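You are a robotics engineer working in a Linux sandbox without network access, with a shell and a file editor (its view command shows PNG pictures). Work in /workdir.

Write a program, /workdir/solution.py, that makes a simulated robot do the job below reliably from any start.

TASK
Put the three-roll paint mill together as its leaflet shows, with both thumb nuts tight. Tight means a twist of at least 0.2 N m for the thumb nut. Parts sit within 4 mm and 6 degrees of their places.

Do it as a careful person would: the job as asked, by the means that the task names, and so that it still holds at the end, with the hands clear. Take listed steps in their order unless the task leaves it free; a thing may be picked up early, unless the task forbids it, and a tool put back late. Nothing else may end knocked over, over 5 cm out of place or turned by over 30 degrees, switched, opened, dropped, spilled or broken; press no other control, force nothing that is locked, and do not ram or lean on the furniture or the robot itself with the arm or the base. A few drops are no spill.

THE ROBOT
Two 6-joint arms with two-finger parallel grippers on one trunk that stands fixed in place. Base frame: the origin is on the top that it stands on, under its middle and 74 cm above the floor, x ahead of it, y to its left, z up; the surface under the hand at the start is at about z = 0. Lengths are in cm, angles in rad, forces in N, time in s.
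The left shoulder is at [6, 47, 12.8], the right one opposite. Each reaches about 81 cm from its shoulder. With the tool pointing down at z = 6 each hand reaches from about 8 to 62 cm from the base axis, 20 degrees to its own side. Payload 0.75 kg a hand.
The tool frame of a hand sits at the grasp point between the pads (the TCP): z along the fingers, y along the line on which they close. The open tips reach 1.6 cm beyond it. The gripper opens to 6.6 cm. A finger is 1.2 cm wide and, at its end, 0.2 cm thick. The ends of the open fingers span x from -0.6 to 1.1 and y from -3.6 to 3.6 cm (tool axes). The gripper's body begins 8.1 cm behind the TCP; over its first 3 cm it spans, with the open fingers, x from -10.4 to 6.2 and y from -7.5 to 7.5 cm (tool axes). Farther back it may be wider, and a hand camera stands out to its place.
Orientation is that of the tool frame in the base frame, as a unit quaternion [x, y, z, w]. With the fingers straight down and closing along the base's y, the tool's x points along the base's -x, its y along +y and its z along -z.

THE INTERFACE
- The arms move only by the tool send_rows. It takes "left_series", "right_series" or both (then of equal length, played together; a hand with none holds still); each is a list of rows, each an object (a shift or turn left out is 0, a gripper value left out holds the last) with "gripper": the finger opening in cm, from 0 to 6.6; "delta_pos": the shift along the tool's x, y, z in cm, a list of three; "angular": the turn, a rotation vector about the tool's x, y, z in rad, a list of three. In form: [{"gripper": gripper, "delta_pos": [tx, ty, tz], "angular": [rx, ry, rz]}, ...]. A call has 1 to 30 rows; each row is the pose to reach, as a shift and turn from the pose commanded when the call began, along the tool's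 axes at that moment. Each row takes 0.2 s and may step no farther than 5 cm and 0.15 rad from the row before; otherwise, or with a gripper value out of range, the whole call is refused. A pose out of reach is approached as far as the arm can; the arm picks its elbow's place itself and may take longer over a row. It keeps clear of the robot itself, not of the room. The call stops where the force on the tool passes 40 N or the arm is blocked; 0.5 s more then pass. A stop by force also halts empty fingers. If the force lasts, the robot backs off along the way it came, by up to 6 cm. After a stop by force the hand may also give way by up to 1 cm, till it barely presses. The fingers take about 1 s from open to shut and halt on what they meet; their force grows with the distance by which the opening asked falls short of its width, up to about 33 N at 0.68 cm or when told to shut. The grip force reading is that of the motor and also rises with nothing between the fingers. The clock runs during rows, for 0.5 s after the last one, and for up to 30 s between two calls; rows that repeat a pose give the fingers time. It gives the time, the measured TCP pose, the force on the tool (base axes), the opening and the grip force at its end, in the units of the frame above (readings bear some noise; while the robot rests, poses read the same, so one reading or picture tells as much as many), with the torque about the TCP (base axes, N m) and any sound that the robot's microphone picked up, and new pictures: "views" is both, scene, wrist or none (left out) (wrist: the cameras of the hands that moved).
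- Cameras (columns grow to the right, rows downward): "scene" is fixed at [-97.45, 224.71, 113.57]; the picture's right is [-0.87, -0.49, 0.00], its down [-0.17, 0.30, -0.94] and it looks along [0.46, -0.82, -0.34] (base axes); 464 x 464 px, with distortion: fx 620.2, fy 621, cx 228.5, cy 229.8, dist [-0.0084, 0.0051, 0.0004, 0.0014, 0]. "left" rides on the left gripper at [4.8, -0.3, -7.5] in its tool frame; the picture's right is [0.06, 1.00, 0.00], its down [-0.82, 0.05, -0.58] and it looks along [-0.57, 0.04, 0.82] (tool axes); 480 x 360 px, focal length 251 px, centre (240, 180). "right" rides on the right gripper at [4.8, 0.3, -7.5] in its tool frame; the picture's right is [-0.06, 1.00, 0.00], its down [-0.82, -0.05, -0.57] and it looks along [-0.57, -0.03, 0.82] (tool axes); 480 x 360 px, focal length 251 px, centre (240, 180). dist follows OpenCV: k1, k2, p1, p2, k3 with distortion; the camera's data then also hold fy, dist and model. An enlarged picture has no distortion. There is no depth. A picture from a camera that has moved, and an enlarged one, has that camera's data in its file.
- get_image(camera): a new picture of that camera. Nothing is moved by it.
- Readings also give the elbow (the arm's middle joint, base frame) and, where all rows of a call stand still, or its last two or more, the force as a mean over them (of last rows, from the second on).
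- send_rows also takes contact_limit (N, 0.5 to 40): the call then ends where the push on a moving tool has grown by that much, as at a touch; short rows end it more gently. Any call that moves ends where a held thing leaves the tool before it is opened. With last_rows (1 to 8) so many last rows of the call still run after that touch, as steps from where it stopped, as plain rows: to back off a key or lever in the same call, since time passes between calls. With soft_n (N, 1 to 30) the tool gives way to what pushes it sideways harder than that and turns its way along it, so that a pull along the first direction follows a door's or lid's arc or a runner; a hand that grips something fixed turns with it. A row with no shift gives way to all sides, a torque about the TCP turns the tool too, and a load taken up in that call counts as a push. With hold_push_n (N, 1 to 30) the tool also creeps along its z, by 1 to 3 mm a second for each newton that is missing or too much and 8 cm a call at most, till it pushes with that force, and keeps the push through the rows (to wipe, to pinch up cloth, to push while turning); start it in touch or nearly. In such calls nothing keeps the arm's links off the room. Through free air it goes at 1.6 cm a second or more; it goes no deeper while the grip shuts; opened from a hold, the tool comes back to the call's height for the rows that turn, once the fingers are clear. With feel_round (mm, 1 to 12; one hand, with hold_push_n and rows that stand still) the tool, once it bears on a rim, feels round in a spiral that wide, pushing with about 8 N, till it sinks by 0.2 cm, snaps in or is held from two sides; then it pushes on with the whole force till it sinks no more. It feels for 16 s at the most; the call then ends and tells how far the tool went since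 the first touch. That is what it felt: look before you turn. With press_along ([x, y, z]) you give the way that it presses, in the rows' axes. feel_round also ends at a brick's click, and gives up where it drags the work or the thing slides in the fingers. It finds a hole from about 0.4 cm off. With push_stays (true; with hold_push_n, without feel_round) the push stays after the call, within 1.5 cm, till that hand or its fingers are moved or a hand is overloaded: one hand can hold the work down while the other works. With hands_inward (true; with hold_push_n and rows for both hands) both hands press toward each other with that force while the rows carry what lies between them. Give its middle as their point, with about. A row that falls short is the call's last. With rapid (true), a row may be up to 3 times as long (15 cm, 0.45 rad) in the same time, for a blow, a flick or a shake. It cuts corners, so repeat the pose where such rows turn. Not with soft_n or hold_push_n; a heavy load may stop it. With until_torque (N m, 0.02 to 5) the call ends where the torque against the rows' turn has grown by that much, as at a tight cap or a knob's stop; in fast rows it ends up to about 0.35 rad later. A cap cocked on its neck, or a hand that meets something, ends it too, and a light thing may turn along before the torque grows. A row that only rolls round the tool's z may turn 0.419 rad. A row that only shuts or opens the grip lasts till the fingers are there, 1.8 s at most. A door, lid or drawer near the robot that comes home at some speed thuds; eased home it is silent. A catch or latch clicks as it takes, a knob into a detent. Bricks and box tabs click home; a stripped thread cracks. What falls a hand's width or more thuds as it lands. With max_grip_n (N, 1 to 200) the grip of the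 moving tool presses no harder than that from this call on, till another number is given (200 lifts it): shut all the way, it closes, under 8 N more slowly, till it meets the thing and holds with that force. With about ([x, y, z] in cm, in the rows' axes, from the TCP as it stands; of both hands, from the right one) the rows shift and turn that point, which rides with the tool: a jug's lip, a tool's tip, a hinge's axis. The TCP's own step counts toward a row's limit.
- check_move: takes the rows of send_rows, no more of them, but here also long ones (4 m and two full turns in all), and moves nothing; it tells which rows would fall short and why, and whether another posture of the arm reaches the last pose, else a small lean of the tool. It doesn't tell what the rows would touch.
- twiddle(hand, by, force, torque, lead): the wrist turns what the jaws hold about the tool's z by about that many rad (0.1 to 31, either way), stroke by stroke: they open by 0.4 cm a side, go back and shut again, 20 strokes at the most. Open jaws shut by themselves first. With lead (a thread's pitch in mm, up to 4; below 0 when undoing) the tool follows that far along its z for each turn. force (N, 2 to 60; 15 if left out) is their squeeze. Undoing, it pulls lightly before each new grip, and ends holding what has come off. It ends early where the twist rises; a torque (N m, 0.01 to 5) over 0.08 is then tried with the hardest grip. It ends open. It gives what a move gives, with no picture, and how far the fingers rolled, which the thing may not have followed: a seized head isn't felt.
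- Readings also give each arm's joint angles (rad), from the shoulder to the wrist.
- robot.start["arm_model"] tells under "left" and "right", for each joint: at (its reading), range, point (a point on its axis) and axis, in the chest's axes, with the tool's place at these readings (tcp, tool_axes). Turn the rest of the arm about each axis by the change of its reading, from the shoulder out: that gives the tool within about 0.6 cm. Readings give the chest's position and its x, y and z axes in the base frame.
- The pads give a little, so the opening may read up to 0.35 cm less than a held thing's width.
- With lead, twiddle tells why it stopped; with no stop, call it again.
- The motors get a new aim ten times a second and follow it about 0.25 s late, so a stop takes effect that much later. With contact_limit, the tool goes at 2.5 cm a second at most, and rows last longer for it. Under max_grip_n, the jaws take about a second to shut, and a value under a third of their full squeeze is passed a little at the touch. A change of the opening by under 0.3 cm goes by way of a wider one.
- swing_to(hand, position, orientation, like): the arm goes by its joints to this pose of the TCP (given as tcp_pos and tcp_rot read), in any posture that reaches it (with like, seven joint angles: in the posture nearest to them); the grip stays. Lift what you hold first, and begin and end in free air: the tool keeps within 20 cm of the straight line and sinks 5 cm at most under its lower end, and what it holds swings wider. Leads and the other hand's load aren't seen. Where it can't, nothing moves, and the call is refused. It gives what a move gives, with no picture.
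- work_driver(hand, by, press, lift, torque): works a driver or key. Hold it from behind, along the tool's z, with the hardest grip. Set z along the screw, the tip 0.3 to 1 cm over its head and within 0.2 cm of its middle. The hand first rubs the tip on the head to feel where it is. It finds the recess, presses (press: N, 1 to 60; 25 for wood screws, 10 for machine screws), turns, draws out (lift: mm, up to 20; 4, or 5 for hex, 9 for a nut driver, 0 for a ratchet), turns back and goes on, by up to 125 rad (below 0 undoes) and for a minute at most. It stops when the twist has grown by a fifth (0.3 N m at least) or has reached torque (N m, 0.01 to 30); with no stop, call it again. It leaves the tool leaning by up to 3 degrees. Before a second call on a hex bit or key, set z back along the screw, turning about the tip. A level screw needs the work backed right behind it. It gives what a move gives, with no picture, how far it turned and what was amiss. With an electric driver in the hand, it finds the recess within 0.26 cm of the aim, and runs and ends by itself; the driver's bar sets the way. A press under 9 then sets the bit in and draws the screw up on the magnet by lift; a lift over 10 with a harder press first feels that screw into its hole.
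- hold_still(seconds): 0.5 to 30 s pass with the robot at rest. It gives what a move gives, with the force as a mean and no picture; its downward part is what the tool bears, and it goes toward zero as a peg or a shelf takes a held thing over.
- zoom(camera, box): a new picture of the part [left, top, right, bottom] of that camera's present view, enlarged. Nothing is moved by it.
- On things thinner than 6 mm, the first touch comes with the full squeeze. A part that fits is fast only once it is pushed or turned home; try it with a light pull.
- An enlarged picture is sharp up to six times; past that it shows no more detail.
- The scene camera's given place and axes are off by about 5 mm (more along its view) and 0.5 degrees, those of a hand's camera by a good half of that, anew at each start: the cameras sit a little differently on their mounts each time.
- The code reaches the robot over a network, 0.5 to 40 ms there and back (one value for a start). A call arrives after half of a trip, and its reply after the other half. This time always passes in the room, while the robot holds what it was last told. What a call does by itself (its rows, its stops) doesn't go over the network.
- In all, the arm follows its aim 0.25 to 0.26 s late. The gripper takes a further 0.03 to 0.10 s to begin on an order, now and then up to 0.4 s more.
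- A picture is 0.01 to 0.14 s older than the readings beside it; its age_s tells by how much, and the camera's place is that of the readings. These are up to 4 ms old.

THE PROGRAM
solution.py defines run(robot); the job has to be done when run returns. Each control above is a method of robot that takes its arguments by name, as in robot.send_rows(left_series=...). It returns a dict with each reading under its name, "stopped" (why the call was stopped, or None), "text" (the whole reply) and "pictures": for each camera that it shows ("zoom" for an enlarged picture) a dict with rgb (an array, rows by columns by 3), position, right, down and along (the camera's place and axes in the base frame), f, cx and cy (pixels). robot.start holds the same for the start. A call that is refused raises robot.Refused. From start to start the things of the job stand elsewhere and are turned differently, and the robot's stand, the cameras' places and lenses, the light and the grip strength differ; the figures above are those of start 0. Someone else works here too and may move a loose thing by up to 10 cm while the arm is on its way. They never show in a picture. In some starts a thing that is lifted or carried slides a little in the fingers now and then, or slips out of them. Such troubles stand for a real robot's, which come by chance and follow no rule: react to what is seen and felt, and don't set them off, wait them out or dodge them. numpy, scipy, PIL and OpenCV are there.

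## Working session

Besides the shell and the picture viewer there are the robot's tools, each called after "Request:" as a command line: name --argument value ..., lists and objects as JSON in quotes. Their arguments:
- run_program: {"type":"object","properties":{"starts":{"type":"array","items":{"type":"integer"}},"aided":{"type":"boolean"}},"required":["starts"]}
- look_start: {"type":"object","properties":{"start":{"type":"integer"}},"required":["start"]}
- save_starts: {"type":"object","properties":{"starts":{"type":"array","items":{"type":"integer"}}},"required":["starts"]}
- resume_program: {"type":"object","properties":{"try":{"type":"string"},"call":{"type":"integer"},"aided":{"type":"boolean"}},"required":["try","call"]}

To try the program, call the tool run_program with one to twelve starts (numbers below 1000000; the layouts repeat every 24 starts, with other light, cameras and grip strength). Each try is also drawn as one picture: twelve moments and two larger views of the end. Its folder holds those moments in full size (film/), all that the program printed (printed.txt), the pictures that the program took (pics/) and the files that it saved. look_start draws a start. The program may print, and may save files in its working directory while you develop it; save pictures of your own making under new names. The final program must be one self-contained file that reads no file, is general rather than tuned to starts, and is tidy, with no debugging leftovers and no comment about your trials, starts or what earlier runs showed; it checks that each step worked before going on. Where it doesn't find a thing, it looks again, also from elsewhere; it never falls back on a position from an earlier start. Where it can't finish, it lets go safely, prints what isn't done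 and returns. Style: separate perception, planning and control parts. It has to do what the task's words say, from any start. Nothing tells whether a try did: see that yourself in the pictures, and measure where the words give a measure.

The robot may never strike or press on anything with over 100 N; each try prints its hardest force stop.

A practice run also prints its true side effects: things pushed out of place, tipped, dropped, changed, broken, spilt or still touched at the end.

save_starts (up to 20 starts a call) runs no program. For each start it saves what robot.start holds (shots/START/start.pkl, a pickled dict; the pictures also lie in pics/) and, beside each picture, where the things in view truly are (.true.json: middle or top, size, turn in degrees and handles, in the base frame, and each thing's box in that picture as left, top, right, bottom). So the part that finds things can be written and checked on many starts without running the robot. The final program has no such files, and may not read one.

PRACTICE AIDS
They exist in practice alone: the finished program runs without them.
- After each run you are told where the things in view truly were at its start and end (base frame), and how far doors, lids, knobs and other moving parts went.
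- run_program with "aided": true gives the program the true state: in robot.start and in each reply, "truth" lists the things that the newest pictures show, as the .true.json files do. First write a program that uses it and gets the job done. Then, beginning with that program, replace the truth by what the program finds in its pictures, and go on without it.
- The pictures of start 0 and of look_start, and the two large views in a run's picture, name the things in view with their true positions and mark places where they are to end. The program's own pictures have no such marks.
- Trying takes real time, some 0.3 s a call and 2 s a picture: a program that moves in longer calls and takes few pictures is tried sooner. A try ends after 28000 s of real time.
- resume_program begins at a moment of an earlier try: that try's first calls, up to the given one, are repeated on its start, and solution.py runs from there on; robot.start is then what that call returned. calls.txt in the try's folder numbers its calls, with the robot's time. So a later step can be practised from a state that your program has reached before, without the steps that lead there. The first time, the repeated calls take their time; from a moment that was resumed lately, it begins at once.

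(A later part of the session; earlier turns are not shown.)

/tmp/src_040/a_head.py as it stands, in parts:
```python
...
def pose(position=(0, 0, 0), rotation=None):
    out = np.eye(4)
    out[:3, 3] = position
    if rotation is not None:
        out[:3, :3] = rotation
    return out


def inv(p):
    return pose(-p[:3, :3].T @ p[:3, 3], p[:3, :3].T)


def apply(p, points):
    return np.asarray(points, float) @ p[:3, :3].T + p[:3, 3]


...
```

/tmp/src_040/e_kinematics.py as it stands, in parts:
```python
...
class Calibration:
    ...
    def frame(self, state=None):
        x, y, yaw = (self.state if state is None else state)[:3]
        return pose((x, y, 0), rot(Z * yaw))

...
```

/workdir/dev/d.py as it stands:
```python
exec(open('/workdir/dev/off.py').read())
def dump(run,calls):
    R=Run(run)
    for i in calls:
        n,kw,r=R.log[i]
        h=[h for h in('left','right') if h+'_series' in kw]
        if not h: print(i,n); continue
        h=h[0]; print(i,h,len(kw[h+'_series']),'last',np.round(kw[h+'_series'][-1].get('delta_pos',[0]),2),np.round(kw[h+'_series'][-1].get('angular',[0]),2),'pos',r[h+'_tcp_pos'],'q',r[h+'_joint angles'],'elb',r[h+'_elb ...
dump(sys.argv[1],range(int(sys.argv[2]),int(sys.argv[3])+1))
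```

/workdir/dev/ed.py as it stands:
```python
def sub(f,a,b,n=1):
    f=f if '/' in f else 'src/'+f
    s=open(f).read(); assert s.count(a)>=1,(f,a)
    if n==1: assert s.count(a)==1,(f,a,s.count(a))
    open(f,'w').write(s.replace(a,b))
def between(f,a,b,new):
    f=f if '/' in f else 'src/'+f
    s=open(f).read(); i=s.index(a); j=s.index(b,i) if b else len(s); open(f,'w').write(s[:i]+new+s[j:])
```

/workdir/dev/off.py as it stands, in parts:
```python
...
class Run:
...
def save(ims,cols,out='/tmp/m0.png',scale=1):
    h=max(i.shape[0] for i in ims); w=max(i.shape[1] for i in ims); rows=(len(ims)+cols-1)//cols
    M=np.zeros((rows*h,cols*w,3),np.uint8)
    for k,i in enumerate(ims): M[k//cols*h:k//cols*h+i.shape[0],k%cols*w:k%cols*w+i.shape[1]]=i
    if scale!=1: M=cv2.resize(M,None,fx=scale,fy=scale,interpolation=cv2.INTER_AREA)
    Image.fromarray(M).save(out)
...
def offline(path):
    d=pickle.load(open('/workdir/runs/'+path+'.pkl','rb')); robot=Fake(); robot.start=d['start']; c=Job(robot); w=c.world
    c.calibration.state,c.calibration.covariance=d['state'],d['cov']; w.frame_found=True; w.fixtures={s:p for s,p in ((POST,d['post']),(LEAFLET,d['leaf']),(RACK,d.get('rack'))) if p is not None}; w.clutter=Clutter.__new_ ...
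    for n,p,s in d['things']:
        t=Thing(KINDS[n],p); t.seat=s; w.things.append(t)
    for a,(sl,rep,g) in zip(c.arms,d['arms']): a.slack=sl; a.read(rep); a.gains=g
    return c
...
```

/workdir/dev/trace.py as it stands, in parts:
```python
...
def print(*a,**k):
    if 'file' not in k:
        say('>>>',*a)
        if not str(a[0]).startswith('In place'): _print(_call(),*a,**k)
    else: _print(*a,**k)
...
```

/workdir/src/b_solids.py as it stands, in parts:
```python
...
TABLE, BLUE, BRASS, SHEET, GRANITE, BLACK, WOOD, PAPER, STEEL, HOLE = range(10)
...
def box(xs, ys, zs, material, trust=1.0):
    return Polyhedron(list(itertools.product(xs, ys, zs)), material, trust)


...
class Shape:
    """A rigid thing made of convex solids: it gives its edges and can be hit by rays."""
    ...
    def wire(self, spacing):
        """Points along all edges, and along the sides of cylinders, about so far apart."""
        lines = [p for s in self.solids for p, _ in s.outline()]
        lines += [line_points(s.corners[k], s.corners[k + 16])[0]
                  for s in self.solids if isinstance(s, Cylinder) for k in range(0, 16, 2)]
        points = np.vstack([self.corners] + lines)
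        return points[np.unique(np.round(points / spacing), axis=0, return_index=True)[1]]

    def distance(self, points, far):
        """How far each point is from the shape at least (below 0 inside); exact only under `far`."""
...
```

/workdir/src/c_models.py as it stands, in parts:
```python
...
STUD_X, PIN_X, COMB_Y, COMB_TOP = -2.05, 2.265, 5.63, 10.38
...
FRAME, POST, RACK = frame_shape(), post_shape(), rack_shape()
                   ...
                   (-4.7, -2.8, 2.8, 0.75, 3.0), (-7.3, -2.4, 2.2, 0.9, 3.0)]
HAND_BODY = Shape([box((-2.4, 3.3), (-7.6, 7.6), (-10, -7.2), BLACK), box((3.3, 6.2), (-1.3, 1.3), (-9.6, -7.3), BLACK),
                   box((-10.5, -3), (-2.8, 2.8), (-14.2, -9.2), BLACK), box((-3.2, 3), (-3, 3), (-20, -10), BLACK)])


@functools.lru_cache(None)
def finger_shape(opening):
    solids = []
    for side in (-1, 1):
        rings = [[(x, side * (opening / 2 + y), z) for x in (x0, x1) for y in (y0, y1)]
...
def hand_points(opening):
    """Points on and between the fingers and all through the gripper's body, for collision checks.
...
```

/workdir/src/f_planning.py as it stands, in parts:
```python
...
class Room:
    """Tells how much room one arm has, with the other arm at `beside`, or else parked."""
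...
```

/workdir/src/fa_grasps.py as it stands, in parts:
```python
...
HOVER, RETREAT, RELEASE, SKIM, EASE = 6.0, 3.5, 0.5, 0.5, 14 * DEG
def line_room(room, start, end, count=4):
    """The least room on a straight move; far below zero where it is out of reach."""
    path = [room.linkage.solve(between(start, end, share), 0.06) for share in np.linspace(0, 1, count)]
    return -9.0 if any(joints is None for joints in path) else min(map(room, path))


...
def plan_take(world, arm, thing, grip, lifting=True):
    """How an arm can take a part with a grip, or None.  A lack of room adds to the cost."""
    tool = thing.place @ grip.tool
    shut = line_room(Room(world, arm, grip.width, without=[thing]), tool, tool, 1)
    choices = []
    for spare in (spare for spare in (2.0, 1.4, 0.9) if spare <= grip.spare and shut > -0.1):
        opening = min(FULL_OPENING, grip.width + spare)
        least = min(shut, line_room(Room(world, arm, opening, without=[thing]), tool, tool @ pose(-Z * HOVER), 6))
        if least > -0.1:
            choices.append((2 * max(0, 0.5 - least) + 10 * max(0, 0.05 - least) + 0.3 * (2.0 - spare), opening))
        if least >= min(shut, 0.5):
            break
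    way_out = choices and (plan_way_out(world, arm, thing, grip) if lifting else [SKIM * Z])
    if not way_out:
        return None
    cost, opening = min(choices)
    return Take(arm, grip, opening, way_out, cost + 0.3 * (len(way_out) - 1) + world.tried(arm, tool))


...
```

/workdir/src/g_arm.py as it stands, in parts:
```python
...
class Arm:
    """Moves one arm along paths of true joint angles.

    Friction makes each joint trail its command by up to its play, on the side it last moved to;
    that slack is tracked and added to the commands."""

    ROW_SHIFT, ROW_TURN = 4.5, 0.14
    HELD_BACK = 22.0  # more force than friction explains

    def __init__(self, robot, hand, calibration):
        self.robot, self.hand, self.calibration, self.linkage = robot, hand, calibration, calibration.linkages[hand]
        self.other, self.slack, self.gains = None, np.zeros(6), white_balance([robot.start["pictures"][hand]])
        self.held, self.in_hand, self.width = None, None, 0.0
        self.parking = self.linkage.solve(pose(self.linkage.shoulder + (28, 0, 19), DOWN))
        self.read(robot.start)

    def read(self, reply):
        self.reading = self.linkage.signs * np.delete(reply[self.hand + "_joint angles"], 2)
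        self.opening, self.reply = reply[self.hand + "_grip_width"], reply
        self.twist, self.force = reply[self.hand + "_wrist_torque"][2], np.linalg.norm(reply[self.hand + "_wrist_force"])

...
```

```bash
cd /workdir; sed -i 's/HELD_BACK = 22.0/HELD_BACK = 25.0/' src/g_arm.py; awk '$1>=365 && $1<=425' runs/040_start1/trace.txt | cut -c1-200;  python3 dev/d.py 040_start1 395 399 | cut -c1-260; echo; awk '$1>=100 && $1<=140' runs/040_start0/trace.txt | cut -c1-200
```

```text
371    held s0.82 n59 d[ 0.1  -0.   -0.06] [ 0.1  0.5 -0. ] w 2.26 [14.33 -3.92  5.94] y-153 true [14.8, -4.2, 6.1] y110 t90
371  SET DOWN [9.25 0.   1.25] up [-1.  0.  0.] slant 0
374    held s0.84 n60 d[ 0.02 -0.    0.01] [-0.   0.2 -0. ] w 2.26 [10.08  0.07  6.23] y110 true [10.6, -0.2, 6.4] y-90 t90
376     push [0.   0.   1.55] -> [-0.18 -0.1   1.51] [0.0, -0.5, 1.0]
377     push [0.11 0.06 0.96] -> [ 0.1  -0.04  1.06] [0.4, 1.7, 2.0]
378     push [0.05 0.08 0.51] -> [ 0.08 -0.08  0.56] [0.5, -0.8, 0.9]
379     push [-0.    0.13  0.01] -> [-0.01 -0.03  0.02] [0.6, 1.1, 2.5]
380     push [ 0.    0.15 -0.53] -> [-0.    0.04 -0.16] [-0.4, -8.5, 5.2]
381     push [ 0.    0.12 -0.71] -> [-0.04  0.05 -0.17] [0.2, -3.0, 11.3]
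385   PUT thumb nut true [10.4, -0.2, 1.2] y-89 t90
394   refind thumb nut True [0.69, 0.69] [9.81 0.42 1.25] y-89 up [-1. -0.  0.] moved 0.4 true [10.4, -0.2, 1.2] y-89 t90
394    misfit left -9.88 across 20.88 angle 89.6
394 TAKE thumb nut left slant 37 at [0.35 0.   0.72] open 4.5600000000000005 cost 0.7 out [[0.0, 0.0, 8.0]]
398    measure s0.36 n149 d[ 0.79 -0.18 -0.13] [ 0.4 -0.4  0.7] a0.91 [9.69 0.24 0.46] y-49 true [10.4, -0.2, 1.2] y-89 t90
399 >>> Trouble: stopped in row 3 (left hand): the force on the tool passed its limit at 52 N (the readings are from after the stop)
410   refind thumb nut True [0.71, 0.72] [9.91 0.31 1.25] y30 up [-1.  0. -0.] moved 0.8 true [10.4, -0.2, 1.2] y-89 t90
410    misfit left -9.88 across 20.78 angle 90.4
410 TAKE thumb nut left slant 38 at [ 0.35 -0.    0.72] open 4.5600000000000005 cost 0.7 out [[0.0, 0.0, 5.0]]
415    measure s0.61 n180 d[ 0.   -0.26  0.11] [-0.   0.1 -0.1] a0.98 [10.03  0.06  1.25] y38 true [10.4, -0.2, 1.2] y-89 t90
419    measure s0.59 n184 d[ 0.13  0.03 -0.07] [ 0.1 -0.   0.2] a0.99 [9.95 0.09 1.12] y31 true [10.4, -0.2, 1.2] y-89 t90
395 left 3 last [0] [0] pos [8.28, 0.47, 16.14] q [1.511, 0.38, 0.0, 1.269, 0.023, 1.491, 1.194] elb [7.01, 30.41, 38.51] F [-1.5, 7.3, -2.5] T [-0.1, -0.04, 0.02] 
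396 left 10 last [-7.4   2.13  9.56] [ 0.14  0.63 -0.3 ] pos [12.34, -0.64, 8.49] q [1.192, 0.628, 0.0, 1.265, 0.628, 1.527, 1.018] elb [14.32, 26.2, 33.61] F [-17.1, 15.7, 20.4] T [0.04, -3.57, 1.79] 
397 get_image
398 zoom
399 left 5 last [-4.12  1.3   3.3 ] [-0.01 -0.01 -0.05] pos [12.35, -0.88, 8.26] q [1.197, 0.625, 0.0, 1.272, 0.621, 1.504, 1.025] elb [14.18, 26.21, 33.59] F [-0.6, -0.4, -0.6] T [0.02, -0.08, 0.04] stopped in row 3 (left hand): the force on the tool passed i

103   refind bearing comb True [0.65, 0.43] [ 50.45 -25.26   1.89] y-38 up [ 0. -0.  1.] moved 2.7 true [50.8, -24.6, 1.9] y-38 t0
103    misfit left -7.72 across 31.42 angle 51.8
103 TAKE bearing comb right slant 1 at [-2.05  0.    1.87] open 3.6 cost 0.0 out [[0.0, 0.0, 5.0]]
108    measure s0.94 n454 d[-0.   -0.02 -0.12] [1.  0.4 0. ] a0.98 [ 50.46 -25.27   1.77] y-38 true [50.8, -24.6, 1.9] y-38 t0
111    measure s0.95 n465 d[-0.02 -0.03  0.05] [ 0.2  0.1 -0.1] a0.98 [ 50.47 -25.3    1.82] y-38 true [50.8, -24.6, 1.9] y-38 t0
121 >>> Trouble: stopped in row 8 (right hand): the held thing left the tool
131   refind bearing comb True [0.55, 0.58] [ 50.35 -25.59   1.88] y-33 up [-0.  0.  1.] moved 0.5 true [50.8, -24.9, 1.9] y-33 t0
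131    misfit left -7.73 across 31.64 angle 56.8
131 TAKE bearing comb right slant 0 at [-2.05  0.    1.87] open 3.6 cost 0.0 out [[0.0, 0.0, 5.0]]
135    measure s0.90 n524 d[-0.01 -0.03 -0.09] [ 0.1 -0.6 -0.1] a0.96 [ 50.36 -25.61   1.79] y-33 true [50.8, -24.9, 1.9] y-33 t0
139    measure s0.91 n559 d[ 0.04 -0.02 -0.04] [-0.  -0.3  0. ] a0.97 [ 50.4  -25.59   1.75] y-33 true [50.8, -24.9, 1.9] y-33 t0
```

```bash
cd /workdir; cat > /tmp/b.py <<'E'
exec(open('/workdir/dev/off.py').read())
for run,ck,calls in [('040_start14','ck0',[121,123,125,127]),('040_start1','ck2',[396,399])]:
    R=Run(run); c=offline(run+'/'+ck)
    for i in calls:
        h='left' if 'left_series' in R.log[i][1] else 'right'; arm=c.left if h=='left' else c.right; arm.read(R.log[i][2])
        P=hand_points(2.0); L=inv(c.calibration.frame())@arm.tool; W=apply(L,P); d=FRAME.distance(W,5); k=d.argmin()
        body=Shape([HAND_BODY.solids[2]]); fp=FRAME.wire(0.2); e=body.distance(apply(inv(L),fp),5); j=e.argmin()
        print(run,i,'d %.2f'%d[k],'hand pt',P[k].round(1),'frame pt',W[k].round(1),'| reverse %.2f'%e[j],apply(inv(L),fp[j]).round(1),fp[j].round(1), 'F',R.log[i][2][h+'_wrist_force'])
E
python3 /tmp/b.py; ls runs/040_start1/*.pkl; grep -n "def frame_shape" -A26 src/c_models.py
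```

```text
040_start14 121 d 1.04 hand pt [-10.5  -0.9 -10.9] frame pt [-6.5  3.9 10.7] | reverse 1.19 [-11.7   0.  -10.4] [-5.8  4.8  9.6] F [-3.2, -2.3, 15.0]
040_start14 123 d 1.08 hand pt [-10.5  -0.9 -10.9] frame pt [-6.4  3.8 10.7] | reverse 1.13 [-11.6   0.  -10.3] [-5.8  4.8  9.6] F [-0.3, -0.8, -0.6]
040_start14 125 d 1.13 hand pt [-10.5  -0.9 -10.9] frame pt [-6.4  3.9 10.7] | reverse 1.24 [-11.7  -0.1 -10.4] [-5.8  4.8  9.6] F [-4.3, -4.6, 24.0]
040_start14 127 d 1.12 hand pt [-10.5  -0.9 -10.9] frame pt [-6.3  3.9 10.7] | reverse 1.18 [-11.7  -0.  -10.3] [-5.8  4.8  9.6] F [0.4, 0.6, 0.1]
040_start1 396 d 1.06 hand pt [-10.5   2.8  -9.2] frame pt [-6.9  5.8  9.5] | reverse 0.74 [-11.2   3.4 -10. ] [-5.8  6.4  9.6] F [-17.1, 15.7, 20.4]
040_start1 399 d 1.13 hand pt [-10.5   2.8  -9.2] frame pt [-6.9  5.8  9.5] | reverse 0.78 [-11.3   3.4 -10. ] [-5.8  6.4  9.6] F [-0.6, -0.4, -0.6]
runs/040_start1/ck0.pkl
runs/040_start1/ck1.pkl
runs/040_start1/ck2.pkl
runs/040_start1/ck3.pkl
runs/040_start1/ck4.pkl
runs/040_start1/ck5.pkl
runs/040_start1/ck6.pkl
runs/040_start1/log.pkl
10:def frame_shape():
11-    solids = [box((-11.55, 9.86), (-8.49, 8.49), (0, 1), BLUE),
12-              box((-10.67, -10.24), (-3.1, 3.1), (1, 3.3), BLUE, 0.5),
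13-              Cylinder(1, -3.1, 3.1, 0.22, BLUE, (-10.455, 0, 3.35), 0.5),
14-              Cylinder(1, -CHEEK_IN, CHEEK_IN, 0.69, STEEL, DRIVE),
15-              Cylinder(1, -CHEEK_OUT, -6.76, 0.69, STEEL, DRIVE, 0),
16-              Cylinder(1, -6.76, -7.66, 1.27, BRASS, DRIVE, 0.2),
17-              Cylinder(1, -7.66, DRIVE[1], 0.89, STEEL, DRIVE),
18-              box(DRIVE[0] + np.array([-0.48, 0.48]), (DRIVE[1], -11.06), DRIVE[2] + np.array([-0.48, 0.48]), STEEL, 0.3)]
19-    stations = [-8.51, -7.48, -6.59, -5.81] + [x + side for x in (-PITCH, 0, PITCH) for side in (-SLOT, SLOT)]
20-    stations += [5.77, 9.42]
21-    heights = [7.08, 5.47, 7.08] + [CHEEK_TOP, 6.56] * 3 + [CHEEK_TOP, 8.52]
22-    for side in (-1, 1):
23-        solids += [box(xs, (side * CHEEK_IN, side * CHEEK_OUT), (1, top), BLUE)
24-                   for xs, top in zip(itertools.pairwise(stations), heights)]
25-        solids += [Cylinder(2, CHEEK_TOP, 11.17, 0.4, STEEL, (STUD_X, side * COMB_Y, 0))]
26-        solids += [Cylinder(2, 1, 1.45, 0.485, STEEL, (x, side * 7.55, 0), 0.3) for x in (-10.08, 8.8)]
27-    return Shape(solids)
28-
29-
30-def roll_shape(left_gear, right_gear):
31-    """A roll along y.  A gear is (radius, material) or None."""
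32-    solids = [Cylinder(1, -4.5, 4.5, 2.0, GRANITE), Cylinder(1, -4.6, 4.6, 1.89, STEEL)]
33-    for side, gear in ((1, left_gear), (-1, right_gear)):
34-        solids.append(Cylinder(1, side * 4.6, side * (7.7 if gear else 6.6), 0.6, STEEL))
35-        if gear:
36-            solids.append(Cylinder(1, side * 6.74, side * 7.53, *gear, trust=0.4))
```

```bash
cd /workdir; cat > /tmp/b.py <<'E'
exec(open('/workdir/dev/off.py').read())
for run,ck,calls in [('040_start14','ck0',[121,123,125,127]),('040_start1','ck2',[396,399])]:
    R=Run(run); c=offline(run+'/'+ck)
    for i in calls:
        h='left' if 'left_series' in R.log[i][1] else 'right'; arm=c.left if h=='left' else c.right; arm.read(R.log[i][2])
        L=inv(arm.tool)@c.calibration.frame()
        print(run,i,[apply(L,p).round(1).tolist() for p in [(STUD_X,5.6,11.17),(STUD_X,-5.6,11.17),(-5.6,6.4,COMB_TOP),(-5.6,4.8,COMB_TOP),(-5.6,-4.8,COMB_TOP)]],COMB_TOP)
E
python3 /tmp/b.py; ls start0/pics; python3 - <<'E'
from PIL import Image
im=Image.open('/workdir/start0/pics/000_scene.png'); print(im.size)
E
```

```text
040_start14 121 [[-13.8, 0.8, -13.9], [-13.4, -10.4, -14.2], [-11.5, 1.6, -11.1], [-11.4, -0.0, -11.1], [-11.1, -9.6, -11.4]] 10.38
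040_start14 123 [[-13.7, 0.9, -13.8], [-13.3, -10.3, -14.4], [-11.4, 1.6, -10.9], [-11.3, 0.0, -11.0], [-11.0, -9.6, -11.6]] 10.38
040_start14 125 [[-13.6, 0.8, -13.9], [-13.0, -10.4, -14.5], [-11.5, 1.5, -11.0], [-11.4, -0.1, -11.1], [-10.8, -9.6, -11.6]] 10.38
040_start14 127 [[-13.6, 0.8, -13.9], [-13.0, -10.3, -14.6], [-11.4, 1.6, -10.9], [-11.3, -0.0, -11.0], [-10.8, -9.6, -11.6]] 10.38
040_start1 396 [[-13.3, 2.6, -13.5], [-13.6, -8.6, -13.5], [-10.9, 3.4, -10.7], [-11.0, 1.8, -10.7], [-11.2, -7.8, -10.7]] 10.38
040_start1 399 [[-13.4, 2.6, -13.5], [-13.6, -8.6, -13.4], [-11.0, 3.4, -10.7], [-11.0, 1.8, -10.7], [-11.3, -7.8, -10.6]] 10.38
000_left.json
000_left.png
000_right.json
000_right.png
000_scene.json
000_scene.png
(464, 464)
```

```bash
cd /workdir; cat > /tmp/b.py <<'E'
exec(open('/workdir/dev/off.py').read())
from scipy.spatial.transform import Rotation as Ro
ims=[]
for n in sorted(glob.glob('shots/*/start.pkl'))[:40]:
    st=pickle.load(open(n,'rb')); p=st['pictures']['scene']
    print(n,np.round(p['position']),round(p['f']))
E
python3 /tmp/b.py; grep -l '"scene"\|scene' runs/00*/calls.txt runs/01*/calls.txt | head; grep -h zoom runs/00*/calls.txt | grep scene | head
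```

```text
shots/0/start.pkl [-97. 225. 114.] 620
shots/1/start.pkl [-17. 108.  56.] 620
shots/10/start.pkl [ -7.  14. 150.] 620
shots/11/start.pkl [-0. 95. 52.] 524
shots/12/start.pkl [-44.  92.  57.] 620
shots/13/start.pkl [ 4. 92. 51.] 620
shots/14/start.pkl [ -4.  13. 143.] 620
shots/15/start.pkl [ -0. -27. 119.] 486
shots/16/start.pkl [13. 83. 51.] 485
shots/17/start.pkl [  6.  23. 117.] 505
shots/18/start.pkl [ 8. 97. 37.] 620
shots/19/start.pkl [  2. -15. 122.] 460
shots/2/start.pkl [-15.  32. 146.] 620
shots/3/start.pkl [-98. 123.  73.] 620
shots/4/start.pkl [-43.  79.  50.] 403
shots/5/start.pkl [  8. -19. 113.] 517
shots/6/start.pkl [-33.  58.  44.] 491
shots/7/start.pkl [-144.  212.  124.] 620
shots/8/start.pkl [  7.  10. 119.] 412
shots/9/start.pkl [ 8. 95. 35.] 458
```

```bash
cd /workdir; cat > /tmp/b.py <<'E'
exec(open('/workdir/dev/off.py').read())
from scipy.spatial.transform import Rotation as Ro
ims=[]
for n in (18,9,13):
    st=pickle.load(open(f'shots/{n}/start.pkl','rb')); p=st['pictures']['scene']; S=4
    C=np.array([p['right'],p['down'],p['along']]); im=cv2.resize((255*(p['rgb']/255.)**0.55).astype(np.uint8),None,fx=S,fy=S,interpolation=cv2.INTER_CUBIC)
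    def pr(P): q=(P-p['position'])@C.T; return ((q[:,:2]/q[:,2:]*p['f']+(p['cx'],p['cy'])+0.5)*S).astype(int)
    T=pose(st['left_tcp_pos'],Ro.from_quat(st['left_tcp_rot']).as_matrix())
    for u in pr(apply(T,np.vstack([HAND_BODY.wire(0.5),finger_shape(6.6).wire(1.0)]))): cv2.circle(im,tuple(map(int,u)),1,(255,0,0),-1)
    for u in pr(apply(T,np.array([[-13.7,0.8,-13.9],[-11.65,0,-10.35]]))): cv2.circle(im,tuple(map(int,u)),4,(0,255,0),-1)
    u=pr(apply(T,np.array([[-3,0,-9.]])))[0]; im=np.pad(im,((400,400),(400,400),(0,0))); ims.append(im[u[1]:u[1]+800,u[0]+100:u[0]+700])
save(ims,3,scale=0.8)
E
python3 /tmp/b.py
```

```text
(no output)
```

View /tmp/m0.png

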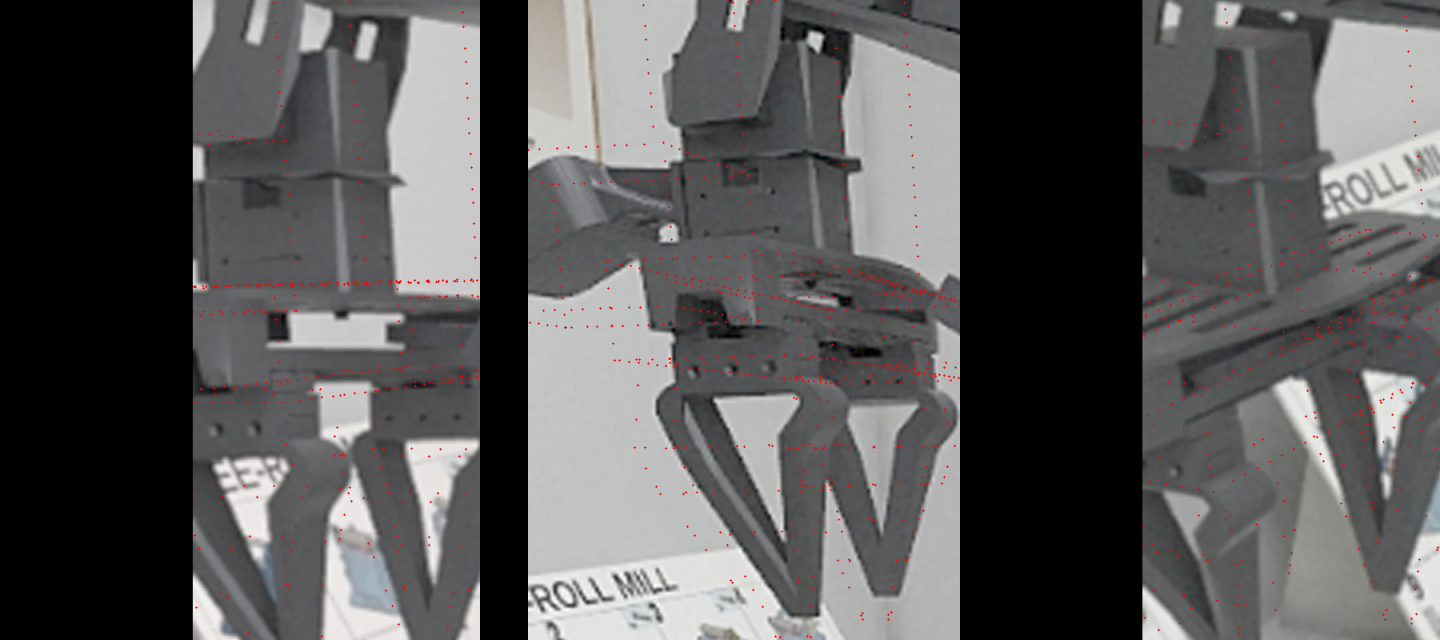

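```bash
cd /workdir; sed -i "s/for n in (18,9,13):/for n,h in ((18,'right'),(1,'left'),(12,'left')):/; s/st\['left_tcp_pos'\]/st[h+'_tcp_pos']/; s/st\['left_tcp_rot'\]/st[h+'_tcp_rot']/; s/\[-3,0,-9.\]/[-4,0,-11.]/; s/im\[u\[1\]:u\[1\]+800,u\[0\]+100:u\[0\]+700\]/im[u[1]+150:u[1]+650,u[0]+100:u[0]+700]/" /tmp/b.py; python3 /tmp/b.py
```

```text
(no output)
```

View /tmp/m0.png

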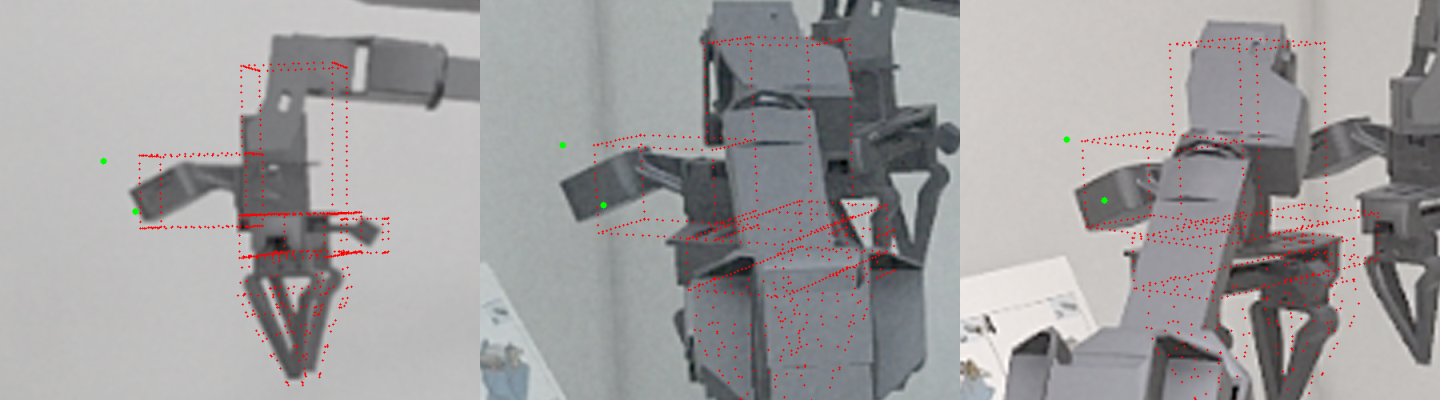

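```bash
cd /workdir; cat > /tmp/e.py <<'E'
exec(open('dev/ed.py').read())
between('c_models.py','HAND_BODY = Shape(','\n\n\n@functools','''HAND_BODY = Shape([box((-2.4, 3.3), (-7.6, 7.6), (-10, -7.2), BLACK), box((3.3, 6.2), (-1.3, 1.3), (-9.6, -7.3), BLACK),
                   box((-10.5, -3), (-2.8, 2.8), (-14.2, -9.2), BLACK), box((-3.2, 3), (-3, 3), (-20, -10), BLACK),
                   box((-11.8, -11.7), (-2.4, 2.4), (-12.6, -10.3), BLACK)])''')
sub('fa_grasps.py','''    cost, opening = min(choices)
''','''    cost, opening = min(choices)
    cost += max(0, -line_room(Room(world, arm, opening, without=[thing], berth=1.2), tool, tool @ pose(-Z * HOVER), 3))
''')
E
python3 /tmp/e.py; python3 dev/plan_all.py 0 1 2 3 4 5 9 10 14 15 16 19 > /tmp/pa_new.txt; sed 's/ [0-9]*s$//' /tmp/pa_new.txt | diff /tmp/o.txt - | grep '^>'
```

```text
> 0 [34.9 17.1  0. ] l0/14!0.1 r2/0s1.6 l0/29s0.3 r0/0 r0/0 r0/0!0.4 RELAY:thumbr19/19!1.8[  8. -18.] r0/0!0.4 r1/0 r0/29 r0/0!0.7
> 2 [35.   7.9  0. ] r2/0 RELAY:brassl2/0[12.  3.] r0/14s1.0 r1/29s0.2 r0/0 r0/0 r0/0!0.3 r0/0!0.4 r1/0!0.2 r0/29 r0/0!0.7
> 4 [35.1 13.1  0.1] RELAY:two-gl0/0!1.8[10.  2.] r14/0 r4/14s1.0 l30/44!1.1 r14/14 r0/0 r0/0!0.8 r0/0!0.4 r0/0!0.4 r0/29 r0/0!0.7
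> 5 [35.1 17.9  0. ] l0/14!0.2 r4/0s1.6 l30/51!0.2c0.6 r0/0 r0/0 r0/0!0.4 r0/0!0.8 r0/0 r0/29!0.3w r0/0!0.7
> 9 [34.1 17.8  0. ] RELAY:two-gl4/0!1.9[10.  2.] r14/0 r2/0s1.6!0.5 l1/29s0.3!1.2 r0/0 r0/0 l0/0!0.4 r0/0!0.4 r1/0 r0/29 r0/0!0.7
> 10 [34.1 17.7  0.1] CLEAR:r3/0!2.3w[  8. -23.] l3/14 l17/14s1.7 r0/29s0.3 r0/0 r0/0 r0/0!0.4 r0/0!0.4 r0/0!0.1 r0/29 r0/0!0.7
> 14 [34.4 17.8  0. ] l1/14 r12/21s1.2 l14/14s1.0!0.6 r0/0 r0/0 r0/0!0.4 r0/0!0.4 r0/0 r0/29 r0/0!0.7
> 15 [34.4 17.5  0. ] CLEAR:l1/0!2.4[12.  1.] l2/14 r15/0s1.6!0.3 r0/14s1.0 r0/0 r14/14!1.0w r0/0!1.2 r0/0!0.8 r1/0 r0/29 r0/0!0.7
```

```bash
cd /workdir; cat src/da_search.py
```

```text
# ======================================================================================
# Perception: finding things on the bench
# ======================================================================================

CELL = 0.4


def blur(image, sigma):
    return cv2.GaussianBlur(image, (0, 0), sigma)


def ramp(values, low, high):
    return np.clip((values - low) / (high - low), 0, 1)


def disc(radius):
    return cv2.getStructuringElement(cv2.MORPH_ELLIPSE, (2 * int(radius) + 1,) * 2)


def materials_of(view, pixels_per_cm):
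    """For each of the materials up to PAPER, how much each pixel looks like it, from 0 to 1.

    Against the bench, sheet steel is a little bluer, and granite and paper are a little warmer."""
    soft = blur(view.raw, 1.1)
    tint, brightness = looks(soft)[..., 0], soft.mean(2)
    green = (2 * soft[..., 1] - soft[..., 0] - soft[..., 2]) / (soft.sum(2) + soft[..., 1] + 40)
    light, grain = looks(view.raw)[..., 1], max(1.0, pixels_per_cm / 9)
    rough = blur(cv2.medianBlur(np.abs(blur(light, 0.5 * grain) - blur(light, 1.5 * grain)), 5), grain)
    grey, lit, warm = ramp(np.abs(tint), 0.14, 0.09), ramp(brightness, 55, 85), ramp(tint, -0.12, -0.24)
    bench = ramp(np.abs(tint), 0.022, 0.012) * ramp(rough, 0.03, 0.015) * lit
    speckled = grey * lit * ramp(tint, 0.02, 0.005) * ramp(rough, 0.015, 0.035)
    return [bench, ramp(tint, 0.14, 0.26), warm * ramp(green, 0.01, 0.04),
            grey * ramp(tint, 0.014, 0.028) * ramp(brightness, 25, 45),
            cv2.morphologyEx(speckled, cv2.MORPH_OPEN, disc(0.8 * pixels_per_cm)), grey * ramp(brightness, 105, 70),
            warm * ramp(green, 0.04, 0.01), 1 - bench]


class Sight:
    """The views of a hand's camera from one posture.  Its pose follows the calibration."""

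    def __init__(self, hand, reading, calibration, view):
        self.hand, self.reading, self.calibration, self.views = hand, reading, calibration, [view]

    def camera(self, state=None):
        return self.calibration.camera(self.hand, self.reading, state)

    def placed(self, scene):
        """A scene in the camera's axes."""
        inward = inv(self.camera())
        return [(shape, inward @ place) for shape, place in scene]

    def materials(self):
        return materials_of(self.views[0], self.views[0].f / (self.camera()[2, 3] + 2))

    def agreement(self, shape, place, others):
        """How well the materials suit a shape at a pose in the camera, from -1 to 1, and the
        share of the shape that is in view.  Its main material must not go on beyond its outline."""
        view = self.views[0]
        corners = view.project(apply(place, shape.corners))
        low, high = corners.min(0) - 7, corners.max(0) + 7
        pixels = np.stack(np.meshgrid(*np.linspace(low, high, 44).T), -1)
        rays = view.rays(pixels).reshape(-1, 3)
        depth, material = (a.reshape(44, 44) for a in cast_scene([(shape, place)], rays)[:2])
        other_depth = cast_scene(others, rays)[0].reshape(44, 44)
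        shown = view.holds(pixels) & (depth < other_depth + 0.5)
        size = 1 + 2 * np.round(66 / (high - low)[::-1]).astype(int)
        inner = ndimage.minimum_filter(material, size) == ndimage.maximum_filter(material, size)
        parts = [read_at(self.materials[m], pixels)[shown & inner & (material == m)] for m in range(BLUE, STEEL)]
        weights = np.sqrt([len(part) for part in parts])
        fits = [2 * part.mean() - 1 if len(part) else 0 for part in parts]
        outside = view.holds(pixels) & inner & np.isinf(depth) & np.isinf(other_depth)
        outside &= ndimage.maximum_filter(np.isfinite(depth), 2 * size + 3)
        main = BLUE + weights.argmax()
        spill = (main != PAPER) * read_at(self.materials[main], pixels)[outside].sum() / (outside.sum() + 1)
        return (weights @ fits / (weights.sum() + 1e-9) - 2 * max(0, spill - 0.1),
                shown.sum() / max(1, np.isfinite(depth).sum()))


class Chart:
    """A part of the bench as several sights show it, seen from straight above.

    Only a thing's true height brings the sights into agreement, so drawings on the leaflet do
    not pass for parts.  What the known `scene` hides or accounts for is left out."""

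    def __init__(self, sights, area, scene, cell=CELL):
        self.cells = np.stack(np.meshgrid(*(np.arange(*span, cell) for span in area), indexing="ij"), -1)
        self.sights, self.layers = [], {}
        for sight in sights:
            rays = sight.views[0].rays(sight.views[0].grid(3))
            depth, material, _ = cast_scene(sight.placed(scene), rays.reshape(-1, 3))
            depth = cv2.erode(np.minimum(depth, 1e3).reshape(rays.shape[:2]).astype(np.float32), disc(1))
            self.sights.append((sight, depth, material.reshape(depth.shape)))

    def level(self, height):
        """For each sight: where it has the cells of a level, how steeply it looks down on them
        (0 where they are out of view), and how far behind them the known scene lies."""
        points = np.dstack([self.cells, np.full(self.cells.shape[:2], height)])
        for sight, depth, known in self.sights:
            view, inward = sight.views[0], inv(sight.camera())
            seen = apply(inward, points)
            pixels = view.project(seen)
            steepness = np.maximum(-unit(seen) @ inward[:3, 2], 0) * view.holds(pixels) * (seen[..., 2] > 5)
            yield sight, known, pixels, steepness, read_at(depth, pixels / 3) - seen[..., 2]

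    def layer(self, material, height):
        """The mean share of a material at a level.  It fades where no sight has a say."""
        if (material, height) not in self.layers:
            total, weight = 0, 0.02
            for sight, known, pixels, steepness, behind in self.level(height):
                due = cv2.dilate((known == material).astype(np.float32), disc(1))
                say = steepness ** 4 * (behind > -0.5)
                total = total + say * read_at(sight.materials[material], pixels) * (1 - read_at(due, pixels / 3))
                weight = weight + say
            self.layers[material, height] = (total / weight).astype(np.float32)
        return self.layers[material, height]

    def peaks(self, stencil, count, least=0.25):
        """The places where the chart is most like a stencil: pairs of likeness and pose."""
        scores = np.zeros((len(stencil.yaws), *self.cells.shape[:2]), np.float32)
        for key, (points, weights) in stencil.groups.items():
            for score, yaw in zip(scores, stencil.yaws):
                index = np.round(points @ rot(Z * yaw)[:2, :2].T / CELL).astype(int)
                reach = np.abs(index).max(0)
                kernel = np.zeros(2 * reach + 1, np.float32)
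                np.add.at(kernel, tuple((index + reach).T), weights)
                score += cv2.filter2D(self.layer(*key), -1, kernel, borderType=cv2.BORDER_CONSTANT)
        found = []
        while len(found) < count and scores.max() > least:
            k, i, j = np.unravel_index(scores.argmax(), scores.shape)
            found.append((scores[k, i, j], pose((*self.cells[i, j], 0), rot(Z * stencil.yaws[k])) @ stencil.rest))
            apart = np.linalg.norm(self.cells - self.cells[i, j], axis=2) > stencil.size
            scores[np.abs(wrap(stencil.yaws - stencil.yaws[k])) < 0.9] *= apart
        return found


def resting(shape, rotation=None):
    """The pose of a shape that is turned so and lies on the bench, with its middle over the origin."""
    place = pose(rotation=rotation) @ pose(-shape.centre)
    return shifted(place, -Z * apply(place, shape.corners)[:, 2].min())


class Stencil:
    """What a shape at rest shows from above: its materials at their heights, weighted so that a
    perfect match sums to 1, and a margin in which its main material has to end."""

    MARGIN = 1.2

    def __init__(self, shape, rotation=None, lift=0.0, yaws=range(0, 360, 10)):
        self.rest = shifted(resting(shape, rotation), lift * Z)
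        extent = np.abs(apply(self.rest, shape.corners)).max(0)
        self.yaws, self.size = np.array(yaws) * DEG, max(2.0, 0.7 * extent[:2].max())
        cells = np.stack(np.meshgrid(*(np.arange(-e, e, CELL / 2) for e in extent[:2] + self.MARGIN)), -1)
        eye, inward = Z * 1e4, inv(self.rest)
        rays = (np.dstack([cells, np.zeros(cells.shape[:2])]) - eye).reshape(-1, 3) @ inward[:3, :3].T
        depth, material = (a.reshape(cells.shape[:2]) for a in shape.cast(apply(inward, eye), rays)[:2])
        step = max(1.0, round(extent[2] / 5))
        height = np.round(eye[2] * (1 - np.minimum(depth, 1)) / step) * step
        roots = np.sqrt([(material == m).sum() * (TABLE < m < STEEL) for m in range(HOLE + 1)])
        distance, nearest = ndimage.distance_transform_edt(material != roots.argmax(), CELL / 2, return_indices=True)
        margin = (material == TABLE) & (distance > 0.3) & (distance < self.MARGIN)
        weights = ((roots > 0) / np.maximum(roots, 1))[material] / roots.sum() - 0.7 * margin / margin.sum()
        keys = np.dstack([np.where(margin, roots.argmax(), material), np.where(margin, height[tuple(nearest)], height)])
        self.groups = {}
        for key in np.unique(keys[weights != 0], axis=0):
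            chosen = (keys == key).all(2) & (weights != 0)
            self.groups[int(key[0]), key[1]] = cells[chosen], weights[chosen]


class Clutter:
    """Whatever else stands on the bench: the columns of space that no sight shows to be empty."""

    STEP, LOW, TOP = 0.8, 7, 24

    def __init__(self, sights, area, scene):
        chart = Chart(sights, area, scene, self.STEP)
        bare = {sight: cv2.erode(blur(sight.materials[TABLE], 1.0), disc(2)) for sight in sights}
        columns = [np.ones(chart.cells.shape[:2], bool)]
        for height in np.arange(self.STEP, self.TOP, self.STEP):
            empty, filled = 0, 0
            for sight, _, pixels, steepness, behind in chart.level(height):
                has_say, is_bare = (steepness > 0.4) & (behind > 500), read_at(bare[sight], pixels) > 0.5
                empty, filled = empty + (has_say & is_bare), filled + (has_say & ~is_bare)
            columns.append(columns[-1] & (filled >= 2) & (filled > 4 * empty))
        solid = np.dstack([columns[1], *columns[1:], np.zeros_like(columns[0])])
        solid[0, 0, 0] = True
        self.field = self.STEP * (ndimage.distance_transform_edt(~solid) - ndimage.distance_transform_edt(solid))
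        self.corner = np.append(chart.cells[0, 0], 0)

    def distance(self, points):
        """How far points are from the clutter.  Low down, shadows and the blur round known things
        swell it, so there it counts for less."""
        index = (points - self.corner) / self.STEP
        inner = index.clip(0, np.array(self.field.shape) - 1)
        distance = ndimage.map_coordinates(self.field, inner.T, order=1) + self.STEP * np.linalg.norm(index - inner, axis=1)
        return np.where(points[:, 2] < self.LOW, distance + 1.5, distance + 0.5)


class Finding:
    """Where a shape seems to be; merit runs from 0 to 1."""

    def __init__(self, merit, place, shape=None):
        self.merit, self.place, self.shape = merit, place, shape

    def __gt__(self, other):
        return self.merit > other.merit


def examine(sights, shape, place, doubt, scene, most=3):
    """Fit a shape near a pose in the sights that show it best."""
    ranked = []
    for sight in sights:
        camera, view = sight.camera(), sight.views[0]
        centre = apply(inv(camera) @ place, shape.centre)
        if centre[2] > 5 and view.holds(view.project(apply(inv(camera) @ place, shape.corners))).mean() > 0.3:
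            shown = sight.agreement(shape, inv(camera) @ place, sight.placed(scene))[1]
            ranked.append((shown ** 2 * max(0.1, -unit(centre) @ camera[2, :3]) / np.linalg.norm(centre), sight))
    merits, places, weights = [], [], []
    for weight, sight in sorted(ranked, key=lambda entry: -entry[0])[:most]:
        camera, others = sight.camera(), sight.placed(scene)
        fit = seek_shape(shape, inv(camera) @ place, doubt, sight.views, others)
        agreement, shown = sight.agreement(shape, fit.place, others)
        merits.append(fit.score * max(agreement, 0) * min(1, 2 * shown))
        places.append(to_step(inv(place) @ camera @ fit.place))
        weights.append(weight + 1e-9)
    if not merits:
        return Finding(0.0, place)
    step = np.average(places, 0, np.multiply(weights, np.square(merits) + 1e-6))
    return Finding(np.average(merits, weights=weights), place @ to_pose(step), shape)


class Pattern:
    """How to look for a shape: the merit that a finding needs, the ways in which the shape may
    rest, and how far it may be from these."""

    def __init__(self, shape, least, doubt, *stencils):
        self.shape, self.least, self.doubt = shape, least, doubt
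        self.stencils = [Stencil(shape, **options) for options in stencils or [{}]]

    def examine(self, sights, place, scene):
        return examine(sights, self.shape, place, turned_about_centre(self.doubt, self.shape, place), scene)

    def search(self, sights, area, scene, hints=(), count=6):
        """The best place for the shape in an area of the bench or at some hinted poses, or None."""
        chart = Chart(sights, area, scene)
        peaks = sorted((peak for s in self.stencils for peak in chart.peaks(s, count)), key=lambda peak: -peak[0])
        places = [place for likeness, place in peaks[:2 * count] if likeness > 0.6 * peaks[0][0]]
        best = Finding(0.0, None)
        for place in [*hints, *places]:
            best = max(best, self.examine(sights, place, scene))
        if best.merit > 0:
            best = max(best, self.examine(sights, best.place, scene))
        return best if best.merit > self.least else None


def turned_about_centre(doubt, shape, place):
    """A covariance given about a shape's middle and along the bench's axes, in the shape's own axes."""
    return carry(doubt, pose(shape.centre, place[:3, :3].T))


def around(point, reach):
    return [(middle - reach, middle + reach) for middle in point[:2]]


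# Parts are sought in this order, so that a roll with more gears can't pass for one with fewer.
ON_BENCH = spread((0.5, 0.5, 0.15), (1, 1, 5))
PATTERNS = {CRANK: Pattern(CRANK_ON_POST, 0.25, ON_BENCH),
            **{kind: Pattern(kind.shape, 0.15, spread(0.5, 5), {"lift": -0.3}, {"lift": 0.8}) for kind in ROLLS},
            **{kind: Pattern(kind.shape, 0.25, ON_BENCH) for kind in (CHUTE, HOPPER, COMB)},
            NUT: Pattern(NUT.shape, 0.4, ON_BENCH, {"yaws": [0]})}
FALLEN_PATTERNS = {kind: Pattern(kind.shape, 0.25, spread((0.5, 0.5, 0.15), (3, 3, 10)),
                                 *({"rotation": rest[:3, :3]} for rests in kind.rests for rest in rests if rest[2, 2] < 0.9))
                   for kind in (COMB, NUT, HOPPER, CRANK)}
RACK_PATTERN = Pattern(RACK, 0.3, ON_BENCH, {"yaws": range(0, 180, 10)})
FRAME_PATTERN = Pattern(FRAME, 0.3, spread(1.0, 5))
BOARD_PATTERN = Pattern(BOARD, 0.4, spread((2, 2, 0.3), (0.5, 1, 5)), *({"yaws": [yaw]} for yaw in (-7, 0, 7)))
```

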